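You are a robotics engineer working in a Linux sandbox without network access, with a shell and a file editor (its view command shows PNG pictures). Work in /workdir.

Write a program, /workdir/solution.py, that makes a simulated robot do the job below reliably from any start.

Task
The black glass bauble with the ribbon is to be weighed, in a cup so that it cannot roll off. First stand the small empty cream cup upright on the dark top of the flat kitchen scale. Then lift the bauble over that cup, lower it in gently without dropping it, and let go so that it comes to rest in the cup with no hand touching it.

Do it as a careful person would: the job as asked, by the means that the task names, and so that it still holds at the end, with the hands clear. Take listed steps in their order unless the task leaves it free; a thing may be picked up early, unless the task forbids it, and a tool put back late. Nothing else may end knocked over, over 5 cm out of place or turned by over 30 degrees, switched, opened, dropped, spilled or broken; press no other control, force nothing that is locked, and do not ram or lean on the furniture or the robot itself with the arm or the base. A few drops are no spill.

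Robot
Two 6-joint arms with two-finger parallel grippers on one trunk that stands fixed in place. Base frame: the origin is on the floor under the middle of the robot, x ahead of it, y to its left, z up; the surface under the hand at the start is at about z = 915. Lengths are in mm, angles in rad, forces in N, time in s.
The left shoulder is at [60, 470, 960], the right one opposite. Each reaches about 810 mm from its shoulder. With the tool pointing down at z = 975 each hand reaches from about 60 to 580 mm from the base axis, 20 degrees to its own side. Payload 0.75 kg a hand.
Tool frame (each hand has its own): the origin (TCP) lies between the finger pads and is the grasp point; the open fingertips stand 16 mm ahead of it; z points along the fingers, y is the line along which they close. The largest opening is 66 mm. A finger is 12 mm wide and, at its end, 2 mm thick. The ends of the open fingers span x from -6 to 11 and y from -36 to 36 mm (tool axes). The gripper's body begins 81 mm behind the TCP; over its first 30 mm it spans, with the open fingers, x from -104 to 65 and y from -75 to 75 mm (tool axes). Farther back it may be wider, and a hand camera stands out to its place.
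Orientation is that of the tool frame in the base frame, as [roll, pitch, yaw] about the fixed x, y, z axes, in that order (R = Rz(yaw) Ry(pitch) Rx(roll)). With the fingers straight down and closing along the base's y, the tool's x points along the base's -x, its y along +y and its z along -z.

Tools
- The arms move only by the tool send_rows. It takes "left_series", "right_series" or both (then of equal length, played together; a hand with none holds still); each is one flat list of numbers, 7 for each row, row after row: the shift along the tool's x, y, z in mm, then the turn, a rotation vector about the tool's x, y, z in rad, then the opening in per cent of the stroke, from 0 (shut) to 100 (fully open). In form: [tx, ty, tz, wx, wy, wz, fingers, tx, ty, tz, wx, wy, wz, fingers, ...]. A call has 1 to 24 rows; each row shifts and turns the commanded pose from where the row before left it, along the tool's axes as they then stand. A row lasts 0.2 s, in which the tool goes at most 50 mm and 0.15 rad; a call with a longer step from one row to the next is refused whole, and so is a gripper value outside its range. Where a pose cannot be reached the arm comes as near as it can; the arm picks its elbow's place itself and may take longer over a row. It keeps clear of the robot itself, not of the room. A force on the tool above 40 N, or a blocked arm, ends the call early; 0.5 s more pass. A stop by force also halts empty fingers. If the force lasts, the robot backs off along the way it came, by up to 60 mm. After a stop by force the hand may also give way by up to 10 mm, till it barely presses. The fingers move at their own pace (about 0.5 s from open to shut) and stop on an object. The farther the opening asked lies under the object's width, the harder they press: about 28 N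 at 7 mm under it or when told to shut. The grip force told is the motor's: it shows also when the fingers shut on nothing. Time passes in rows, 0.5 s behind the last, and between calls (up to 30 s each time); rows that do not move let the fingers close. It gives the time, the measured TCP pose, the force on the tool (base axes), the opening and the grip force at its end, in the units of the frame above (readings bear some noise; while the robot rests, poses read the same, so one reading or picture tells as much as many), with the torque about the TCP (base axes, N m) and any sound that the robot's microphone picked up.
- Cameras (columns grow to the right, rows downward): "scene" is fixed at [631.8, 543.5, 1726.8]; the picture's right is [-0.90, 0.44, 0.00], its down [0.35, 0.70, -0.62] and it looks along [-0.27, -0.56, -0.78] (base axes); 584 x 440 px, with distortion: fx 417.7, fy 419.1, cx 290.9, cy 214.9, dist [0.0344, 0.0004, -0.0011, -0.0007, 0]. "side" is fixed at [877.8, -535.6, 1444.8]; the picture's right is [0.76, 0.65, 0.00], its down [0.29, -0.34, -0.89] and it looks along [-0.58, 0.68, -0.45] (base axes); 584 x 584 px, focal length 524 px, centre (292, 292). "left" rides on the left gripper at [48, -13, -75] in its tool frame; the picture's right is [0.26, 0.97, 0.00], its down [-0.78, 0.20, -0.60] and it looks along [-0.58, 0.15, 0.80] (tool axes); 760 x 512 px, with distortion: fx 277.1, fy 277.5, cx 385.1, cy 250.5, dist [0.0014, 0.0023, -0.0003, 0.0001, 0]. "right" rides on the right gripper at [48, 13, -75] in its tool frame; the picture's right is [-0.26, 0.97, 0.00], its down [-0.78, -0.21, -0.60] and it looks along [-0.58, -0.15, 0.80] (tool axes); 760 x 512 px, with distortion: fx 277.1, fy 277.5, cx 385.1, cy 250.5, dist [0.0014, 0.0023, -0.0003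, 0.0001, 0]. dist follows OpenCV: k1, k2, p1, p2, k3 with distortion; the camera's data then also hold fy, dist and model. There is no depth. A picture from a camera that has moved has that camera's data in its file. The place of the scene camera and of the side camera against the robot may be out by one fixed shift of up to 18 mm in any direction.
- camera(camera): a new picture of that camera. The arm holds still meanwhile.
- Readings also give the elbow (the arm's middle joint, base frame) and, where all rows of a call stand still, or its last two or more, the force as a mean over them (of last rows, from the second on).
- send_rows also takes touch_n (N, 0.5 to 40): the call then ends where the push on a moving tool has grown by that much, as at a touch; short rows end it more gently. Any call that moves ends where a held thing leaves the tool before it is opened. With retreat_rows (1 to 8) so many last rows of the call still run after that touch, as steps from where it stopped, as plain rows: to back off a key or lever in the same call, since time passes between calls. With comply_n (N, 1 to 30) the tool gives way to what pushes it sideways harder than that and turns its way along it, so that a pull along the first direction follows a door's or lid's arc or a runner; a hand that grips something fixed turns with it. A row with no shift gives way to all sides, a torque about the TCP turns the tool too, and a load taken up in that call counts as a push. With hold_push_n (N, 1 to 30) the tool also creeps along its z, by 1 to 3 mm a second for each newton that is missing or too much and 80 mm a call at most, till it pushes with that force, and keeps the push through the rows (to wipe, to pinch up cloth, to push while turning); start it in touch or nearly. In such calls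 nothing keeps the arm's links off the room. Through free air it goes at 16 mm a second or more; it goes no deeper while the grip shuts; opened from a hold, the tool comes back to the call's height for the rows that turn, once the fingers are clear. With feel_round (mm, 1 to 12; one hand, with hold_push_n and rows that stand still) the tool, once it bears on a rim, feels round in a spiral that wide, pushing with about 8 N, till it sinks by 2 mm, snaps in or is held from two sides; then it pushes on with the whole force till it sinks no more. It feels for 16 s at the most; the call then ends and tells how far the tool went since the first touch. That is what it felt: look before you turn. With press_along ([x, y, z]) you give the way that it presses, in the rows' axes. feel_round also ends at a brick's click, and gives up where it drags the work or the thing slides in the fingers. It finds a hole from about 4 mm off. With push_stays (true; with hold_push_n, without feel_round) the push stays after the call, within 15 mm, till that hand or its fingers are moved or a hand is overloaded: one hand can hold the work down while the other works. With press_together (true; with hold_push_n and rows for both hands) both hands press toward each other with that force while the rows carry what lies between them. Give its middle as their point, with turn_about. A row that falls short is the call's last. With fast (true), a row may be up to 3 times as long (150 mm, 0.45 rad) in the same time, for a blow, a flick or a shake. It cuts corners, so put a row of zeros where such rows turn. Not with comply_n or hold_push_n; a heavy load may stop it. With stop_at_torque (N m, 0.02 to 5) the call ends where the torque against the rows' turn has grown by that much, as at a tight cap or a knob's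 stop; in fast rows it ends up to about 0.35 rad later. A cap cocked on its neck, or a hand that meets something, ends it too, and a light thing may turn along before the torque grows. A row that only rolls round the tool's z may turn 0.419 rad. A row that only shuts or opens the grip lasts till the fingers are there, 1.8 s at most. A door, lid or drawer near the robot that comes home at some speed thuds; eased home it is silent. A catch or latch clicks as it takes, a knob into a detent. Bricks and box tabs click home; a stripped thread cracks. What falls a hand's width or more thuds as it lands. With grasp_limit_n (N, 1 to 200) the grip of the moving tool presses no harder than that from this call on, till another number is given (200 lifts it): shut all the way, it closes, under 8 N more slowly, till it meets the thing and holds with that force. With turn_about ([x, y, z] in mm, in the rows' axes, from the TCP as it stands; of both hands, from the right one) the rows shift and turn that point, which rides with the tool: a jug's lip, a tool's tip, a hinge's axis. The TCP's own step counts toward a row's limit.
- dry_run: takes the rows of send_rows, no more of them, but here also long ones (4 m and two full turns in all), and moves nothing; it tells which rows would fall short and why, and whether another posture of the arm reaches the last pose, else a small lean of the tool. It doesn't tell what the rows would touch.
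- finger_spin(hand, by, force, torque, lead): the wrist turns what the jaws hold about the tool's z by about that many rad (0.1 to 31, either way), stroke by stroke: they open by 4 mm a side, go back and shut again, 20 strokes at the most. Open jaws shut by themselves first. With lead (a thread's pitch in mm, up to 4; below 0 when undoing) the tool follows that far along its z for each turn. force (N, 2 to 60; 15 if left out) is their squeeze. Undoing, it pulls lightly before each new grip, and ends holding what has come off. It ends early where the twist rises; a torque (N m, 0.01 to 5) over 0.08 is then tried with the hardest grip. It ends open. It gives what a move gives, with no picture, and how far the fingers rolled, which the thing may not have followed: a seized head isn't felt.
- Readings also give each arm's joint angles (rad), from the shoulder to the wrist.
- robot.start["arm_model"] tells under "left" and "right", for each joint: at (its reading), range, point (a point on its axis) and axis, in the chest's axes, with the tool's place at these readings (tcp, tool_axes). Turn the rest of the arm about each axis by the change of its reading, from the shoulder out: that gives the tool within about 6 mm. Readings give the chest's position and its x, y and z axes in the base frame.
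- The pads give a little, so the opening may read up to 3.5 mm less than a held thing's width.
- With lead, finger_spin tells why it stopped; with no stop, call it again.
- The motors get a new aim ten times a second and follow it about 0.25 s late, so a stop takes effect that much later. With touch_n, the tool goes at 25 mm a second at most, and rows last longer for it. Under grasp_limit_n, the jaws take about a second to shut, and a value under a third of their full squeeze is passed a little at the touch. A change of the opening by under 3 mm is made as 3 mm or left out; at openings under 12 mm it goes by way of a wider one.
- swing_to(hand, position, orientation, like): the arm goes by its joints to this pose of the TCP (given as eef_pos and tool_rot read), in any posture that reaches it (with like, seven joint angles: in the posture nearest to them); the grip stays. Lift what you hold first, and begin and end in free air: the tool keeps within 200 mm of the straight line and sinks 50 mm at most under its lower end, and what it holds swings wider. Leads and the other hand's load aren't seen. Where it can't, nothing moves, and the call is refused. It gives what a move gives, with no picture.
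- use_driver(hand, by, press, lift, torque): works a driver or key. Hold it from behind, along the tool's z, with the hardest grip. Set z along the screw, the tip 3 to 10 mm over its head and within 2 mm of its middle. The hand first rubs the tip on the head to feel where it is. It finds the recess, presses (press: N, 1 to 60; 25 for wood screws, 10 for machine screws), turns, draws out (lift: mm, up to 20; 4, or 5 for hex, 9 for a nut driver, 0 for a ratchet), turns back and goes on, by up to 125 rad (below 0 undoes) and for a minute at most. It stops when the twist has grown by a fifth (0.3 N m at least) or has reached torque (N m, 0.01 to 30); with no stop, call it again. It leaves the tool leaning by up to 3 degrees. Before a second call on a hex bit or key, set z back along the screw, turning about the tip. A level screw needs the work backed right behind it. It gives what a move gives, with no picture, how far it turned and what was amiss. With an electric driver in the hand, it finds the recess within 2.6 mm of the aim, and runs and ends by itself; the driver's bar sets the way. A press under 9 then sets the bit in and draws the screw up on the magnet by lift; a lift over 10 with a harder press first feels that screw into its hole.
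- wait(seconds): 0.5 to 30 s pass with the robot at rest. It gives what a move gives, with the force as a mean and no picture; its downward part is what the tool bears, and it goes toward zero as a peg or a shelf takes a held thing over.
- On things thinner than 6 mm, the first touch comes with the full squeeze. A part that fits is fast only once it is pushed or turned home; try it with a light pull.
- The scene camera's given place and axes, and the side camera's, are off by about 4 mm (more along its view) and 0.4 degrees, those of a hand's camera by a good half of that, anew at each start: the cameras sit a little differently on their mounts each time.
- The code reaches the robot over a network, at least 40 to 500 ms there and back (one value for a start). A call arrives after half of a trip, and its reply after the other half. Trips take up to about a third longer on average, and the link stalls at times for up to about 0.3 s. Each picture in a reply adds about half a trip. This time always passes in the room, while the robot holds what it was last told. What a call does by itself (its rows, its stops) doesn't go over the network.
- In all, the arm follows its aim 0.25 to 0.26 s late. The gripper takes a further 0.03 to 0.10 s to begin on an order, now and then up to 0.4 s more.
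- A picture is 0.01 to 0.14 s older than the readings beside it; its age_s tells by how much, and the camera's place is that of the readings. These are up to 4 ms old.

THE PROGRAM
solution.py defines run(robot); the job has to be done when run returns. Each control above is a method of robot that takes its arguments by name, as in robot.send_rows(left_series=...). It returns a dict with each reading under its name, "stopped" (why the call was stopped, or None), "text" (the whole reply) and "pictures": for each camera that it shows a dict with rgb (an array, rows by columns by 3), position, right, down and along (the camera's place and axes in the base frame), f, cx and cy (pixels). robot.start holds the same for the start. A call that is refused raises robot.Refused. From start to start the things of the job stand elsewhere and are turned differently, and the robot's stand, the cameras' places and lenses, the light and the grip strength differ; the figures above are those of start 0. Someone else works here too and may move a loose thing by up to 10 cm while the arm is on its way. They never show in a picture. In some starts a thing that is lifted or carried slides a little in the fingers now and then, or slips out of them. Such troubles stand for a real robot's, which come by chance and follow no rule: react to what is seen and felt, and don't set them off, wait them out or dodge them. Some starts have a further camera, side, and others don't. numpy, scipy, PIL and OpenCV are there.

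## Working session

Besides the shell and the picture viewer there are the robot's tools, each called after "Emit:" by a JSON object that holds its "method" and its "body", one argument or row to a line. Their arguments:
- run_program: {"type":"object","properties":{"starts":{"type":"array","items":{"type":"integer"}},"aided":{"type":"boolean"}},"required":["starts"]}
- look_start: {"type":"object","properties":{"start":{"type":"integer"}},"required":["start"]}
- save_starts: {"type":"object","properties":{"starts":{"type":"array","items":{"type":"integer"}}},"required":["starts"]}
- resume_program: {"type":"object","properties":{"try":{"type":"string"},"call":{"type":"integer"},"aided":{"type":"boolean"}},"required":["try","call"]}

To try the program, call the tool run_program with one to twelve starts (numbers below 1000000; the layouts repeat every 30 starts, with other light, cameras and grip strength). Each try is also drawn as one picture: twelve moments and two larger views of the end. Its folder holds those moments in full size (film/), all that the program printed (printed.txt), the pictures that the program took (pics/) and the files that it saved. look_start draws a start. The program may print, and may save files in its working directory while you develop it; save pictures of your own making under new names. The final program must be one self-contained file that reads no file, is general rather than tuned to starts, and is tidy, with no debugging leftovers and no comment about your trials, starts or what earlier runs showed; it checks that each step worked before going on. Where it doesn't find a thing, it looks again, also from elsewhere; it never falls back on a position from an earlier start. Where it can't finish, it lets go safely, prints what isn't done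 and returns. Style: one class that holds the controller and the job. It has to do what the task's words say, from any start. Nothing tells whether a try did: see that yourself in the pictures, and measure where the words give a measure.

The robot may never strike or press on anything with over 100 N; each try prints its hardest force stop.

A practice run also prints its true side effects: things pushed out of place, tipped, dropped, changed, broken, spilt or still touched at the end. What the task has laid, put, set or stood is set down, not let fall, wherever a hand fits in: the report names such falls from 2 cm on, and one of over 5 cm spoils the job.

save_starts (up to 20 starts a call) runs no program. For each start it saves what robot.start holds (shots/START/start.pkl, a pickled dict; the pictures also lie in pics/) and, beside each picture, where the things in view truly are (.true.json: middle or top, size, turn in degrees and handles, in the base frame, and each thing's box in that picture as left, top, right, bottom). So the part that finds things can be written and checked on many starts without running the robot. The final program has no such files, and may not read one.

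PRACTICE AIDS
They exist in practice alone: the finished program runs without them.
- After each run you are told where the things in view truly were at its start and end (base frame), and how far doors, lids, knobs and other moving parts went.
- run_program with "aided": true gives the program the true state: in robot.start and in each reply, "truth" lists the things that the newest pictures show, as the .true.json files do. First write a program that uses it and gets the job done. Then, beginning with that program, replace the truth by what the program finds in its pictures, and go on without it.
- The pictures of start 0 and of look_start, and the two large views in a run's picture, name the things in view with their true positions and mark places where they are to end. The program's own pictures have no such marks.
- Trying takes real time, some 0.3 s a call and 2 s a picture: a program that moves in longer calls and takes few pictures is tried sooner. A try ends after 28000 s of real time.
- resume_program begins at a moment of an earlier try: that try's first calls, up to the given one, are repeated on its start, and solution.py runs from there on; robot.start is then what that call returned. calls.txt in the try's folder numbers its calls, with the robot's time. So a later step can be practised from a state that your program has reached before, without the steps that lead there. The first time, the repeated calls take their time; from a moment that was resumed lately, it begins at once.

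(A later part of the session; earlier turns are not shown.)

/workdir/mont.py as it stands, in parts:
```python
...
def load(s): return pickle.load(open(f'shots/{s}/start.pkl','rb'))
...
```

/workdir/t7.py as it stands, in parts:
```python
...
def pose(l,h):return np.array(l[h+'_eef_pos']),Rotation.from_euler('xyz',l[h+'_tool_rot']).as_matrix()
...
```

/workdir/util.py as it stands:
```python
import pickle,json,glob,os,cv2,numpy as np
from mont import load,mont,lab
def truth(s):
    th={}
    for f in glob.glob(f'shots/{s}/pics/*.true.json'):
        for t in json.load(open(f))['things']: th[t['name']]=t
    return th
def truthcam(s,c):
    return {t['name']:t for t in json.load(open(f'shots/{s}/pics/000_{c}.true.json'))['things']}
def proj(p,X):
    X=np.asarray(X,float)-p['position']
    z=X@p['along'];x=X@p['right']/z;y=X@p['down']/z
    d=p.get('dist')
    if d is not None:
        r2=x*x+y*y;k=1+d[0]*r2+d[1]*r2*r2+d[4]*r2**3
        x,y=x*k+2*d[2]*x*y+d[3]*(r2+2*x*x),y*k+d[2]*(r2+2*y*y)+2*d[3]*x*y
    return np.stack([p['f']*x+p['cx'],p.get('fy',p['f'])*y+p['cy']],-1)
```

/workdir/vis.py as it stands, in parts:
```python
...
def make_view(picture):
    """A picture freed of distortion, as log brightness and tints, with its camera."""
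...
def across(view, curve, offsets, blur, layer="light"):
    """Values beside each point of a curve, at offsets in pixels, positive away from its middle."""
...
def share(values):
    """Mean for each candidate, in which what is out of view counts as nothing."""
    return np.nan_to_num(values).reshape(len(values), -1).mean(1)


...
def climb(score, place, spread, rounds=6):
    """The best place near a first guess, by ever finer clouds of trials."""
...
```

View /workdir/v/a.png

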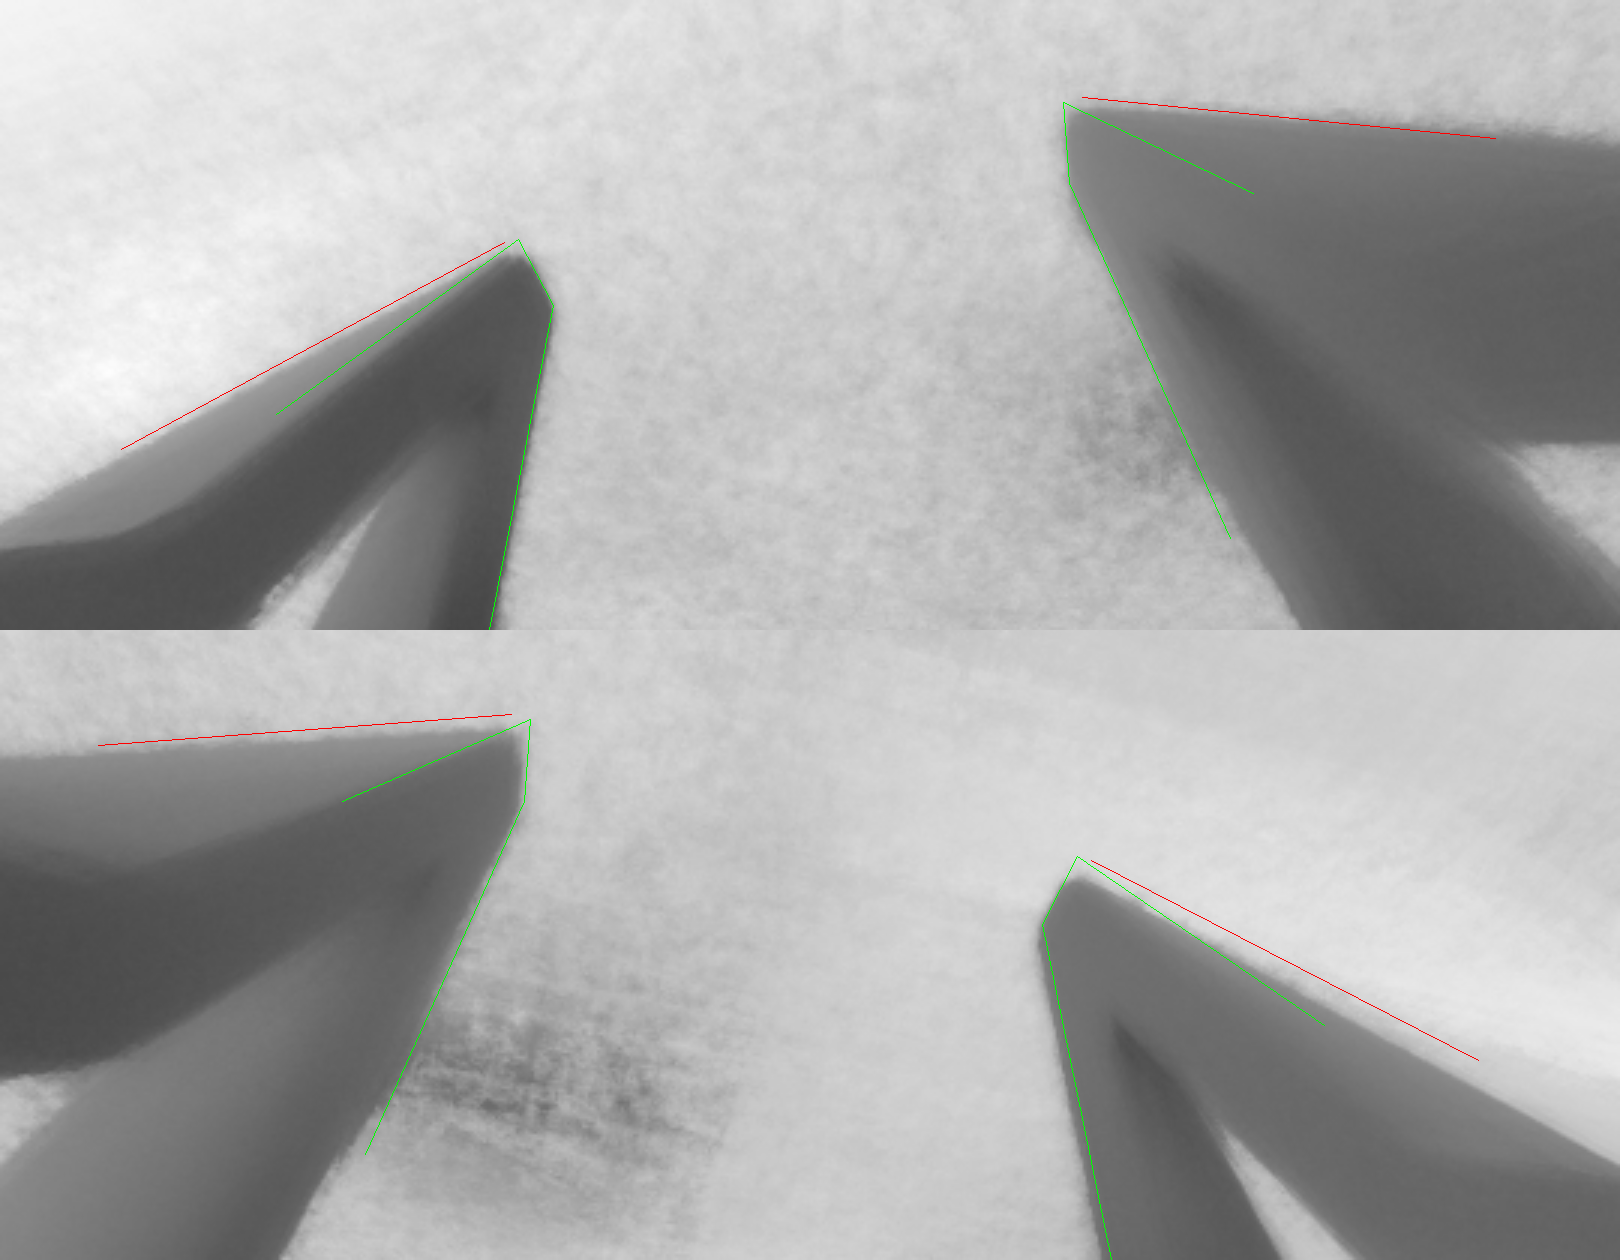

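```bash
cd /workdir; cat > t13.py <<'E'
from t7 import *
np.set_printoptions(precision=2,suppress=True,linewidth=170)
def outline(E):return np.concatenate([np.linspace(a,b,n,endpoint=False)[1:] for a,b,n in zip(E[:-1],E[1:],(14,6,14))])
E0=np.array([[-9.8,0,-30],[0,0,15.5],[8.7,0,15.5],[19.5,12,-30]])
def score(v,p,R,w,shifts,E,d=1.5):
    t=0
    for sg in(-1,1):
        cur=p+((outline(E)+[0,w/2,0])*[1,sg,1]-shifts[:,None])@R.T
        a,b=across(v,cur,[-d,d],d/1.5);t=t+share(np.tanh((b-a)/.6))/2
    return t
res=[];D=[]
for s in range(0,80):
    st=load(s)
    for h in('left','right'):
        v=make_view(st['pictures'][h]);p,R=pose(st,h);w=st[h+'_grip_width']
        x,_=climb(lambda S:score(v,p,R,w,S,E0,4),np.zeros(3),[2,2,3],4)
        x,q=climb(lambda S:score(v,p,R,w,S,E0),x,[1,1,1],5)
        c=R.T@(v.pos-p)*[1,1 if h=='right' else -1,1];x2=x*[1,1 if h=='right' else -1,1]
        res.append([*x2,*(c+x2),q]);D.append((v,p,R,w,x))
res=np.array(res);print(res.mean(0),res.std(0));print(np.percentile(res,[0,5,50,95,100],axis=0));print(res[26:28])
from scipy.optimize import minimize
f=lambda e:-np.mean([score(v,p,R,w,x[None],E0+np.array([[e[0],0,0],[e[1],0,e[2]],[e[3],0,e[2]],[e[4],0,0]]))[0] for v,p,R,w,x in D[:40]])
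o=minimize(f,np.zeros(5),method='Powell',options=dict(maxiter=2,xtol=.02));print(o.x,o.fun)
E
python3 t13.py
```

```text
[ -0.19  -0.8   -1.8   47.52  11.8  -77.27   0.59] [2.04 1.51 2.54 1.87 1.36 2.5  0.05]
[[ -5.72  -5.14  -6.99  42.91   7.51 -82.73   0.45]
 [ -3.93  -3.16  -6.17  44.12   9.54 -81.65   0.51]
 [ -0.09  -0.69  -2.06  47.49  11.86 -77.44   0.59]
 [  2.97   1.76   2.55  50.6   13.99 -72.89   0.66]
 [  4.48   2.5    4.87  51.75  14.94 -70.44   0.71]]
[[ -3.51  -0.01   2.6   44.84  12.17 -72.89   0.58]
 [  2.18   0.09  -0.12  48.83  12.53 -75.71   0.61]]
[ 0.38 -0.8  -1.24  0.16  0.27] -0.61134636
```

```bash
cd /workdir; ls
cat > /tmp/edit.py <<'E'
s=open('/workdir/t13.py').read()
s=s.replace("E0=np.array([[-9.8,0,-30],[0,0,15.5],[8.7,0,15.5],[19.5,12,-30]])","E0=np.array([[-9.3,0,-30],[-0.5,0,16],[9,0,16],[20,12,-30]])").split("from scipy.optimize import minimize")[0]
open('/workdir/t13.py','w').write(s)
E
python3 /tmp/edit.py; python3 t13.py
```

```text
ev.py
feat.py
feat_bauble.pkl
feat_cup.pkl
mont.py
mv0.pkl
mv1.pkl
neg.py
pics
reg.py
runs
shots
solution.py
start0
summ.py
t1.py
t10.py
t11.py
t12.py
t13.py
t2.py
t3.py
t4.py
t5.py
t6.py
t7.py
t8.py
t9.py
util.py
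v
vis.py
[ -0.    -0.79  -0.88  47.7   11.82 -76.35   0.6 ] [2.03 1.52 2.54 1.85 1.39 2.49 0.06]
[[ -5.55  -5.13  -6.39  43.24   7.52 -82.     0.46]
 [ -3.66  -3.18  -5.16  44.31   9.53 -80.5    0.51]
 [  0.13  -0.67  -1.08  47.63  11.81 -76.59   0.6 ]
 [  2.99   1.77   3.41  50.82  14.1  -72.14   0.69]
 [  4.75   2.59   5.06  51.98  15.08 -70.74   0.74]]
[[ -3.27  -0.06   3.36  45.09  12.12 -72.13   0.58]
 [  2.44   0.13   0.45  49.09  12.57 -75.14   0.63]]
```

```bash
cd /workdir && ls && cat vis.py
```

```text
ev.py
feat.py
feat_bauble.pkl
feat_cup.pkl
mont.py
mv0.pkl
mv1.pkl
neg.py
pics
reg.py
runs
shots
solution.py
start0
summ.py
t1.py
t10.py
t11.py
t12.py
t13.py
t2.py
t3.py
t4.py
t5.py
t6.py
t7.py
t8.py
t9.py
util.py
v
vis.py
from types import SimpleNamespace

import cv2
import numpy as np
from scipy.optimize import least_squares
from scipy.spatial.transform import Rotation

UP = np.array([0.0, 0.0, 1.0])
COUNTER = 915.0
CUP_RADIUS, CUP_HEIGHT, CUP_WALL = 39.5, 66.0, 3.6
BALL_RADIUS = 22.5
SCALE_HALF, SCALE_HEIGHT = np.array([85.0, 110.0]), 18.0
MAP_CELL, MAP_ORIGIN, MAP_SHAPE = 2.0, np.array([150.0, -750.0]), (450, 750)


def unit(v):
    return v / np.maximum(np.linalg.norm(v, axis=-1, keepdims=True), 1e-9)


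def make_view(picture):
    """A picture freed of distortion, as log brightness and tints, with its camera."""
    matrix = np.array([[picture["f"], 0, picture["cx"]],
                       [0, picture.get("fy", picture["f"]), picture["cy"]], [0, 0, 1]], float)
    rgb = np.asarray(picture["rgb"], np.float32)
    maps = cv2.initUndistortRectifyMap(matrix, np.array(picture.get("dist", np.zeros(5)), float),
                                       None, matrix, rgb.shape[1::-1], cv2.CV_32FC1)
    rgb = cv2.remap(rgb, *maps, cv2.INTER_CUBIC, borderMode=cv2.BORDER_REPLICATE)
    red, green, blue = cv2.split(np.log(np.maximum(rgb, 0) + 12))
    warmth, pink = red - blue, red - green
    u, _, vt = np.linalg.svd(np.c_[picture["right"], picture["down"], picture["along"]])
    return SimpleNamespace(
        matrix=matrix, f=matrix[0, 0], pos=np.array(picture["position"], float), axes=u @ vt,
        layers={"light": 0.35 * red + 0.5 * green + 0.15 * blue, "warmth": warmth, "pink": pink},
        blurred={})


def project(view, points):
    q = (points - view.pos) @ (view.axes @ view.matrix.T)
    return q[..., :2] / np.maximum(q[..., 2:], 1.0)


def sample(view, pixels, blur, layer="light"):
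    """Values at these pixels; not-a-number outside the picture."""
    key = layer, round(2 * np.log2(max(blur, 0.5)))
    if key not in view.blurred:
        view.blurred[key] = cv2.GaussianBlur(view.layers[layer], (0, 0), 2 ** (key[1] / 2))
    grid = np.clip(pixels, -9, 9999).astype(np.float32).reshape(len(pixels), -1, 2)
    return cv2.remap(view.blurred[key], grid, None, cv2.INTER_LINEAR,
                     borderValue=np.nan).reshape(pixels.shape[:-1])


def across(view, curve, offsets, blur, layer="light"):
    """Values beside each point of a curve, at offsets in pixels, positive away from its middle."""
    pixels = project(view, curve)
    normal = unit(np.gradient(pixels, axis=1))[..., ::-1] * [1, -1]
    turn = np.sum((pixels - pixels.mean(1, keepdims=True)) * normal, (1, 2))
    normal *= np.where(turn < 0, -1, 1)[:, None, None]
    return [sample(view, pixels + normal * np.reshape(o, (-1, 1, 1)), blur, layer) for o in offsets]


def share(values):
    """Mean for each candidate, in which what is out of view counts as nothing."""
    return np.nan_to_num(values).reshape(len(values), -1).mean(1)


def evenness(values, tolerance):
    return share(1 / (1 + (np.diff(values, axis=-1) / tolerance) ** 2))


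def facing(view, foot, axis):
    """Unit vectors across an axis: toward the camera, and sideways."""
    side = unit(np.cross(axis, view.pos - foot))
    return np.cross(side, axis)[:, None], side[:, None]


def zoom(view, points):
    """Pixels to a millimetre at these points."""
    return view.f / np.maximum((points - view.pos) @ view.axes[:, 2], 40)


def cup_cues(view, foot, axis=UP):
    front, side = facing(view, foot, axis)
    k = zoom(view, foot + 50 * axis)
    blur = 0.7 * np.median(k)

    def arc(radius, height, angles):
        return (foot + height * axis)[:, None] + radius * (
            np.cos(angles)[:, None] * front + np.sin(angles)[:, None] * side)

    whole = np.linspace(-3.08, 3.08, 48)
    width = np.maximum(3.2 * k, 1.8)
    lip = arc(CUP_RADIUS - CUP_WALL / 2, CUP_HEIGHT, whole)
    inner, top, outer, hollow = across(view, lip, [-width, 0 * width, width, -2 * width], blur)
    wall = np.stack([project(view, arc(CUP_RADIUS, h, np.linspace(-1.2, 1.2, 17))) for h in (22, 34, 46)], 1)
    wall_light = sample(view, wall, blur)
    body = cup_outline(view, foot, axis)
    within, beyond = across(view, body, [-0.7 * width, 0.7 * width], blur)
    mouth = project(view, arc(15, CUP_HEIGHT, whole[::4]))
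    tint = share(sample(view, mouth, blur, "pink") - sample(view, wall[:, 2, 2:14], blur, "pink"))
    return np.stack([
        share(np.tanh((top - inner) / 0.1)), share(np.tanh((top - outer) / 0.1)),
        share(np.tanh(np.abs(within - beyond) / 0.25)),
        evenness(hollow, 0.05), evenness(top, 0.08), evenness(wall_light, 0.05), evenness(within, 0.05),
        evenness(beyond, 0.05), evenness(sample(view, mouth, blur), 0.08),
        np.clip(-tint / 0.1, -1, 1),
        np.tanh((share(wall_light) - share(top)) / 0.5)], 1)


CUP_PROFILE = np.array([[39.5, 60], [39.6, 52], [39.7, 44], [39.7, 36], [39.5, 28], [39, 20], [37.8, 13]])


def cup_outline(view, foot, axis):
    """The cup's two flanks and the near edge of its foot, as one curve."""
    front, side = facing(view, foot, axis)
    away = np.sum((view.pos - foot)[:, None] * front, -1)
    graze = np.arccos(np.clip(CUP_RADIUS / away, 0, 0.9))
    n = len(CUP_PROFILE)
    bend = np.linspace(-0.85, 0.85, 15)
    angles = graze * np.r_[-np.ones(n), bend, np.ones(n)]
    radius = np.r_[CUP_PROFILE[:, 0], 34 + 3 * bend ** 4, CUP_PROFILE[::-1, 0]]
    height = np.r_[CUP_PROFILE[:, 1], 4 + 6 * bend ** 4, CUP_PROFILE[::-1, 1]]
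    return foot[:, None] + height[:, None] * axis + radius[:, None] * (
        np.cos(angles)[..., None] * front + np.sin(angles)[..., None] * side)


def bauble_outline(view, foot, axis):
    """The edge of the ball and the two edges of the neck, as one curve."""
    centre = foot + BALL_RADIUS * axis
    sight = centre - view.pos
    _, side = facing(view, centre, axis)
    down = np.cross(unit(sight)[:, None], side)
    down *= -np.sign(np.sum(down * axis, -1, keepdims=True))
    swell = 1 / np.sqrt(np.maximum(1 - BALL_RADIUS ** 2 / np.sum(sight ** 2, -1), 0.5))[:, None, None]
    angles = np.linspace(-2.55, 2.55, 32)[:, None]
    ball = centre[:, None] + BALL_RADIUS * swell * (np.cos(angles) * down + np.sin(angles) * side)
    heights = np.linspace(50, 80, 7)[:, None]
    spine, half = foot[:, None] + heights * axis, (10.6 - heights / 40) * side
    return np.concatenate([(spine - half)[:, ::-1], ball, spine + half], 1)


def bauble_cues(view, foot, axis=UP):
    k = zoom(view, foot + 30 * axis)
    blur = 0.7 * np.median(k)
    width = np.maximum(3 * k, 1.5)
    curve = bauble_outline(view, foot, axis)
    deep, within, beyond, far = across(view, curve, [-3.5 * width, -width, width, 3.5 * width], blur)
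    ball = slice(7, 39)
    neck = np.r_[0:7, 39:46]
    grey, warm = across(view, curve, [-1.5 * width, 2.5 * width], 1.5 * blur, "warmth")
    step = np.tanh((beyond - within) / 0.3)
    spine = sample(view, project(view, foot[:, None] + np.linspace(40, 72, 8)[:, None] * axis), blur)
    bow = sample(view, project(view, foot[:, None] + np.linspace(90, 106, 5)[:, None] * axis), blur)
    return np.stack([
        share(step[:, ball]), share(step[:, neck]),
        share(np.tanh((far - deep)[:, ball] / 0.4)),
        share(np.tanh((warm - grey) / 0.15)),
        evenness(within[:, ball], 0.08), evenness(deep[:, ball], 0.06), evenness(spine, 0.06),
        evenness(far[:, ball], 0.06),
        share(np.tanh((bow - np.mean(spine, 1, keepdims=True)) / 0.4))], 1)


def on_scale(place, points):
    """Points of the scale's top, given across it and toward its display, for places (x, y, z, yaw)."""
    cos, sin = np.cos(place[:, 3:]), np.sin(place[:, 3:])
    a, b = np.asarray(points, float).T
    return place[:, None, :3] + np.stack([a * cos - b * sin, a * sin + b * cos, SCALE_HEIGHT + 0 * a * cos], -1)


def scale_outline():
    corner = 19
    angles = np.linspace(0, np.pi / 2, 4)
    a, b = SCALE_HALF - corner
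    quarter = np.r_[np.c_[np.full(7, a + corner), np.linspace(6, b - 12, 7)],
                    np.c_[a + corner * np.cos(angles), b + corner * np.sin(angles)],
                    np.c_[np.linspace(a - 12, 6, 5), np.full(5, b + corner)]]
    half = np.r_[quarter, quarter[::-1] * [-1, 1]]
    return np.r_[half, -half]


def scale_cues(view, place):
    k = zoom(view, place[:, :3])
    blur = 0.7 * np.median(k)
    edge = scale_outline()
    width = np.maximum(1.8 * k, 1.2)
    within, beyond = across(view, on_scale(place, edge), [-width, width], blur)
    at = lambda points: sample(view, project(view, on_scale(place, points)), blur)
    marks = at([[-55, 80], [-49, 87], [-55, 94], [-61, 87]])
    around = at([[-55, 68], [-38, 87], [-55, 103], [-73, 87]])
    return np.stack([
        share(np.tanh(np.abs(within - beyond) / 0.25)),
        evenness(within, 0.05), evenness(at(edge * (1 - 9 / SCALE_HALF)), 0.04), evenness(at(edge * 0.5), 0.03),
        evenness(at(edge * (1 + 10 / SCALE_HALF)), 0.05),
        share(np.tanh(np.abs(around - marks) / 0.25)),
        evenness(at(np.c_[np.linspace(-20, 20, 9), np.full(9, 87)]), 0.05)], 1)


def in_batches(function, places):
    return np.concatenate([function(places[i:i + 3000]) for i in range(0, len(places), 3000)])


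def climb(score, place, spread, rounds=6):
    """The best place near a first guess, by ever finer clouds of trials."""
    random = np.random.default_rng(0)
    free = np.flatnonzero(spread)
    count = 25 * len(free) ** 2
    shape = np.diag(np.asarray(spread, float)[free] ** 2)
    for _ in range(rounds):
        trials = np.tile(place, (count, 1))
        trials[1:, free] += random.multivariate_normal(np.zeros(len(free)), shape, count - 1)
        values = score(trials)
        best = np.argsort(-values)[:count // 10]
        place = trials[best[0]]
        steps = (trials[best] - place)[:, free]
        shape = 0.1 * shape + steps.T @ steps / len(steps)
    return place, values[best[0]]


def peaks(places, values, apart, count):
    chosen = []
    values = values.copy()
    while len(chosen) < count and values.max() > -np.inf:
        chosen.append(places[values.argmax()])
        values[np.linalg.norm(places[:, :2] - chosen[-1][:2], axis=1) < apart] = -np.inf
    return chosen


FINGER_HULL = np.array([[13, -2, 19], [13, 5, 19], [-8, -2, 19], [-8, 5, 19], [16, -2, -30], [19, 30, -35],
                        [19, 60, -50], [14, -2, -60], [-30, -2, -78], [-30, 70, -78], [19, 60, -75]], float)


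def hide_fingers(view, tcp, axes, opening):
    """Blank out the fingers in a hand camera's view."""
    for sign in (-1, 1):
        points = tcp + ((FINGER_HULL + [0, opening / 2, 0]) * [1, sign, 1]) @ axes.T
        hull = cv2.convexHull(project(view, points).astype(np.int32))
        for layer in view.layers.values():
            cv2.fillConvexPoly(layer, hull, np.nan)


def plan_view(view):
    """The counter's grain as this view shows it from above, and where it shows any."""
    half = MAP_CELL / 2
    corner = np.r_[MAP_ORIGIN - half / 2, COUNTER] - view.pos
    to_picture = view.matrix @ view.axes.T @ np.c_[[0, half, 0], [half, 0, 0], corner]
    fine = cv2.warpPerspective(view.layers["light"], to_picture, (2 * MAP_SHAPE[1], 2 * MAP_SHAPE[0]),
                               flags=cv2.INTER_LINEAR | cv2.WARP_INVERSE_MAP, borderValue=np.nan)
    light = cv2.resize(fine, MAP_SHAPE[::-1], interpolation=cv2.INTER_AREA)
    x = (MAP_ORIGIN[0] + MAP_CELL * np.arange(MAP_SHAPE[0]) - view.pos[0])[:, None]
    y = MAP_ORIGIN[1] + MAP_CELL * np.arange(MAP_SHAPE[1]) - view.pos[1]
    drop = view.pos[2] - COUNTER
    seen = (np.isfinite(light) & (np.hypot(x, y) < 6 * drop)
            & (x * view.axes[0, 2] + y * view.axes[1, 2] > drop * view.axes[2, 2]))
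    light, weight = np.where(seen, light, 0).astype(np.float32), seen.astype(np.float32)
    sharp, soft = (cv2.GaussianBlur(light, (0, 0), s) / (cv2.GaussianBlur(weight, (0, 0), s) + 1e-6)
                   for s in (0.8, 4))
    return np.clip(sharp - soft, -0.3, 0.3) * weight, seen


def graininess(grain):
    """Near 1 on the bare counter, near 0 on smooth things and out of view."""
    fine = grain - cv2.GaussianBlur(grain, (0, 0), 1.5)
    return cv2.GaussianBlur(np.minimum(np.abs(fine) / 0.015, 1), (0, 0), 4)


def grain_matches(grain, seen, counter_map, reach, eye):
    """Points of the counter as a view places them, and where the map has the same grain."""
    half = 11
    whole = cv2.erode(seen.astype(np.uint8), np.ones((2 * half + 1, 2 * half + 1), np.uint8)) > 0
    usable = whole & (graininess(grain) > 0.3)
    cells = np.argwhere(usable[half::half, half::half]) * half + half
    cells = cells[np.argsort(np.linalg.norm(MAP_ORIGIN + MAP_CELL * cells - eye[:2], axis=1))][:900]
    padded = np.pad(counter_map, reach)
    pairs = []
    for i, j in cells[::1 + len(cells) // 350]:
        span = 2 * (half + reach) + 1
        fit = cv2.matchTemplate(padded[i - half:, j - half:][:span, :span],
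                                grain[i - half:i + half + 1, j - half:j + half + 1], cv2.TM_CCOEFF_NORMED)
        a, b = np.unravel_index(fit.argmax(), fit.shape)
        if fit[a, b] > 0.45 and 0 < a < 2 * reach and 0 < b < 2 * reach:
            shift = [n - reach + 0.5 * (low - high) / (low - 2 * top + high - 1e-9)
                     for n, (low, top, high) in ((a, fit[a - 1:a + 2, b]), (b, fit[a, b - 1:b + 2]))]
            pairs.append([[i, j], [i + shift[0], j + shift[1]]])
    pairs = MAP_ORIGIN + MAP_CELL * np.reshape(pairs, (-1, 2, 2))
    pairs = np.concatenate([pairs, np.full((len(pairs), 2, 1), COUNTER)], -1)
    return pairs[:, 0], pairs[:, 1]


def register(view, counter_map):
    """Correct a view's camera pose by matching the counter's grain. Tells whether that worked."""
    given = view.pos, view.axes
    for reach, tolerance in ((36, 5.0), (8, 2.5), (3, 1.5)):
        placed, mapped = grain_matches(*plan_view(view), counter_map, reach, view.pos)
        pixels = project(view, placed)
        agree = None
        if len(pixels) >= 10:
            agree = cv2.solvePnPRansac(mapped, pixels, view.matrix, None, iterationsCount=600,
                                       reprojectionError=tolerance, flags=cv2.SOLVEPNP_AP3P)[3]
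        if agree is None or len(agree) < (8 if reach > 8 else 15):
            view.pos, view.axes = given
            return False
        pos, axes, agree = view.pos, view.axes, agree.ravel()

        def misfit(change):
            view.pos, view.axes = pos + change[:3], Rotation.from_rotvec(change[3:] / 300).as_matrix() @ axes
            return np.r_[(project(view, mapped[agree]) - pixels[agree]).ravel(), change / 40]

        misfit(least_squares(misfit, np.zeros(6), loss="soft_l1", f_scale=0.6).x)
    view.count = len(agree)
    turn = Rotation.from_matrix(view.axes @ given[1].T).magnitude()
    if turn > 0.3 or np.linalg.norm(view.pos - given[0]) > 90:
        view.pos, view.axes = given
        return False
    return True


def extend_map(counter_map, view):
    """The map with its blank parts filled from a registered view."""
    grain, _ = plan_view(view)
    return np.where(graininess(grain) > graininess(counter_map) + 0.2, grain, counter_map)
```

```bash
cd /workdir && cat solution.py && cat util.py mont.py t7.py t9.py t13.py
```

```text
import numpy as np, pickle, json
from scipy.spatial.transform import Rotation as Rot
SH={'left':np.array([60,470.]),'right':np.array([60,-470.])}
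def frame(head,tilt):
    f=np.array([np.cos(head),np.sin(head),0]);y=np.array([-f[1],f[0],0])
    z=np.sin(tilt)*f-np.cos(tilt)*np.array([0,0,1.])
    return np.c_[np.cross(y,z),y,z]
class C:
    def __init__(s,robot):
        s.r=robot;s.last=robot.start;s.log=[]
        s.cmd={h:s.pose(h) for h in SH};s.g={h:100 for h in SH}
    def pose(s,h): return np.array(s.last[h+'_eef_pos'],float),Rot.from_euler('xyz',s.last[h+'_tool_rot']).as_matrix()
    def rep(s,h,tag):
        p,R=s.pose(h);cp,cR=s.cmd[h];L=s.last
        print(tag,'t',L['clock'],'p',p,'err',np.round(p-cp,1),'rot',np.round(np.degrees(Rot.from_matrix(R@cR.T).as_rotvec()),2),'F',L[h+'_contact_force'],'w',L[h+'_grip_width'],L[h+'_finger_force'],L['stopped'],list(L.get('pictures',{})))
    def move(s,h,p,R=None,g=None,step=25,**kw):
        p0,R0=s.cmd[h];R=R0 if R is None else R;p=np.array(p,float)
        if g is not None:s.g[h]=g
        w=Rot.from_matrix(R0.T@R).as_rotvec()
        n=int(max(1,np.ceil(np.linalg.norm(p-p0)/step),np.ceil(np.linalg.norm(w)/0.12)))
        rows=[]
        for i in range(n):
            Ri=R0@Rot.from_rotvec(w*i/n).as_matrix()
            rows.append(list(Ri.T@(p-p0)/n)+list(w/n)+[s.g[h]])
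        for a in range(0,n,24):
            s.last=s.r.send_rows(**{h+'_series':[float(v) for r in rows[a:a+24] for v in r]},**kw)
        s.cmd[h]=(p,R);s.rep(h,'move')
    def pic(s,c):
        r=s.r.camera(camera=c);s.log.append((c,r,dict(s.last,pictures=None)));return r
def run(robot):
    c=C(robot);T={t['name']:t for t in robot.start['truth']}
    cup=np.array(T['tasting cup']['centre']);b=np.array(T['glass bauble']['centre']);pan=np.array(T['kitchen scale pan']['top'])
    print(robot.dry_run(left_series=[0,0,0,0,0,0,100, 0,0,900,0,0,0,100])['text'])
    h='right'
    c.move(h,c.cmd[h][0]);print(c.last['text']);print([k for k in c.last])
    c.move(h,c.cmd[h][0])
    for d in (2,2,2,2,-2,-2,-2,-2): c.move(h,c.cmd[h][0]+[0,0,d])
    for d in (2,2,2,-2,-2,-2): c.move(h,c.cmd[h][0]+[0,d,0])
    hd=np.arctan2(*(cup[:2]-SH[h])[::-1]);R=frame(hd,np.radians(30))
    rim=np.r_[cup[:2],975]+R[:,1]*37
    c.move(h,rim-R[:,2]*150,R);r=c.pic(h);print(r['text'],list(r))
    c.move(h,rim-R[:,2]*80,R);c.pic(h)
    c.move(h,rim-R[:,2]*45,R);c.pic(h);c.pic('side')
    c.move(h,rim-R[:,2]*150,R)
    c.move(h,c.cmd[h][0],g=0);c.pic(h)
    c.move(h,c.cmd[h][0],g=50);c.pic(h)
    h='left'
    hd=np.arctan2(*(b[:2]-SH[h])[::-1]);R=frame(hd,np.radians(60));f=np.array([np.cos(hd),np.sin(hd),0])
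    n=np.r_[b[:2],985]
    c.move(h,n-f*160+[0,0,170],R);c.pic(h)
    c.move(h,n-f*120+[0,0,60],R);c.pic(h)
    c.move(h,n-f*70+[0,0,20],R);c.pic(h)
    c.move(h,n-f*35+[0,0,10],R);c.pic(h);c.pic('side');c.pic('scene')
    c.move(h,n-f*120+[0,0,60],R)
    pickle.dump(c.log,open('log.pkl','wb'))
def _x(): pass
import pickle,json,glob,os,cv2,numpy as np
from mont import load,mont,lab
def truth(s):
    th={}
    for f in glob.glob(f'shots/{s}/pics/*.true.json'):
        for t in json.load(open(f))['things']: th[t['name']]=t
    return th
def truthcam(s,c):
    return {t['name']:t for t in json.load(open(f'shots/{s}/pics/000_{c}.true.json'))['things']}
def proj(p,X):
    X=np.asarray(X,float)-p['position']
    z=X@p['along'];x=X@p['right']/z;y=X@p['down']/z
    d=p.get('dist')
    if d is not None:
        r2=x*x+y*y;k=1+d[0]*r2+d[1]*r2*r2+d[4]*r2**3
        x,y=x*k+2*d[2]*x*y+d[3]*(r2+2*x*x),y*k+d[2]*(r2+2*y*y)+2*d[3]*x*y
    return np.stack([p['f']*x+p['cx'],p.get('fy',p['f'])*y+p['cy']],-1)
import pickle,sys,cv2,numpy as np
def load(s): return pickle.load(open(f'shots/{s}/start.pkl','rb'))
def mont(ims,cols,name):
    h=max(i.shape[0] for i in ims);w=max(i.shape[1] for i in ims)
    rows=(len(ims)+cols-1)//cols
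    M=np.zeros((rows*h,cols*w,3),np.uint8)
    for k,i in enumerate(ims):
        r,c=divmod(k,cols);M[r*h:r*h+i.shape[0],c*w:c*w+i.shape[1]]=i
    cv2.imwrite(name,M[...,::-1])
def lab(im,t):
    im=np.ascontiguousarray(im).copy();cv2.putText(im,str(t),(5,20),0,0.7,(0,255,255),2);return im
if __name__=='__main__':
    for cam in ('scene','side'):
        for a in range(0,36,9):
            mont([lab(load(s)['pictures'][cam]['rgb'],s) for s in range(a,a+9)],3,f'v/{cam}{a}.png')
from util import *
from vis import *
import time
def pose(l,h):return np.array(l[h+'_eef_pos']),Rotation.from_euler('xyz',l[h+'_tool_rot']).as_matrix()
def views(s,verbose=True,side=True):
    st=load(s);V={c:make_view(p) for c,p in st['pictures'].items() if side or c!='side'}
    M=plan_view(V['scene'])[0];out=[V['scene']];txt=f'{s}'
    for c in ('side','left','right'):
        if c not in V:continue
        v=V[c];p0,R0=v.pos,v.axes
        if c!='side':hide_fingers(v,*pose(st,c),st[c+'_grip_width'])
        t=time.time();ok=register(v,M)
        if ok:
            M=extend_map(M,v);out.append(v);dR=v.axes@R0.T
            d=v.pos-p0 if c=='side' else v.pos+dR@(pose(st,c)[0]-p0)-pose(st,c)[0]
            txt+=f' | {c} {v.count} {np.round(d).astype(int)} {np.round(np.degrees(Rotation.from_matrix(dR).as_rotvec()),1)}'
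        else:txt+=f' | {c} FAIL'
    if verbose:print(txt)
    return out,M
if __name__=='__main__':
    t=time.time()
    for s in range(30):V,M=views(s)
    print(time.time()-t)
    V,M=views(8)
    a=np.vstack([np.clip(128+400*M,0,255),255*graininess(M)]).astype(np.uint8)
    log=pickle.load(open('runs/003_start2/log.pkl','rb'));ims=[]
    for i in (0,4,5,9):
        c,r,l=log[i];v=make_view(r['pictures'][c]);hide_fingers(v,*pose(l,c),l[c+'_grip_width'])
        im=r['pictures'][c]['rgb'].copy();im[np.isnan(v.layers['light']),2]=140;ims.append(cv2.resize(im,(380,256)))
    ims=np.vstack([np.hstack(ims[:2]),np.hstack(ims[2:]),np.zeros((388,760,3),np.uint8)])
    cv2.imwrite('v/a.png',np.hstack([np.dstack([a]*3),ims[...,::-1]]))
import pickle,numpy as np
np.set_printoptions(precision=2,suppress=True,linewidth=170)
A=[pickle.load(open(f'mv{i}.pkl','rb')) for i in(0,1)]
WS={'cup':np.array([3,1,1.2,1,-1,.7,.7,-.4,.7,-1,0]),'bauble':np.array([2,1.5,1,.2,0,0,.6,-2.2,.4]),'scale':np.array([3,.5,1,1,-2,.7,-.7])}
for n,W in WS.items():
    R=[];PF=[];NF=[]
    for s,P,F,d,O,t in A[0][n]+A[1][n]:
        v=F@W;ok=d<55
        if n=='scale':ok&=np.cos(P[:,3])>.99
        if not ok.any():print('miss',s,P[v.argmax()],v.max());continue
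        i=np.where(ok,v,-9).argmax();j=np.where(~ok,v,-9).argmax();PF.append(F[i]);NF.append(F[j])
        R.append((v[i]-v[j],s,v[i],v[j],d[i],d[j],t,*np.r_[O[i],0,0][:3],*np.r_[O[j],0,0][:3]))
    R=np.array(sorted(R));print(n,np.percentile(R[:,2],[0,5,50]),np.percentile(R[:,3],[50,95,100]));print(R[:6]);print(np.mean(PF,0),np.std(PF,0));print(np.mean(NF,0),np.std(NF,0))
    print('other views pos',np.percentile(R[:,7:10],[5,25,50,75],axis=0).T.ravel(),'neg',np.percentile(R[:,10:13],[50,95,100],axis=0).T.ravel())
from t7 import *
np.set_printoptions(precision=2,suppress=True,linewidth=170)
def outline(E):return np.concatenate([np.linspace(a,b,n,endpoint=False)[1:] for a,b,n in zip(E[:-1],E[1:],(14,6,14))])
E0=np.array([[-9.3,0,-30],[-0.5,0,16],[9,0,16],[20,12,-30]])
def score(v,p,R,w,shifts,E,d=1.5):
    t=0
    for sg in(-1,1):
        cur=p+((outline(E)+[0,w/2,0])*[1,sg,1]-shifts[:,None])@R.T
        a,b=across(v,cur,[-d,d],d/1.5);t=t+share(np.tanh((b-a)/.6))/2
    return t
res=[];D=[]
for s in range(0,80):
    st=load(s)
    for h in('left','right'):
        v=make_view(st['pictures'][h]);p,R=pose(st,h);w=st[h+'_grip_width']
        x,_=climb(lambda S:score(v,p,R,w,S,E0,4),np.zeros(3),[2,2,3],4)
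        x,q=climb(lambda S:score(v,p,R,w,S,E0),x,[1,1,1],5)
        c=R.T@(v.pos-p)*[1,1 if h=='right' else -1,1];x2=x*[1,1 if h=='right' else -1,1]
        res.append([*x2,*(c+x2),q]);D.append((v,p,R,w,x))
res=np.array(res);print(res.mean(0),res.std(0));print(np.percentile(res,[0,5,50,95,100],axis=0));print(res[26:28])
```

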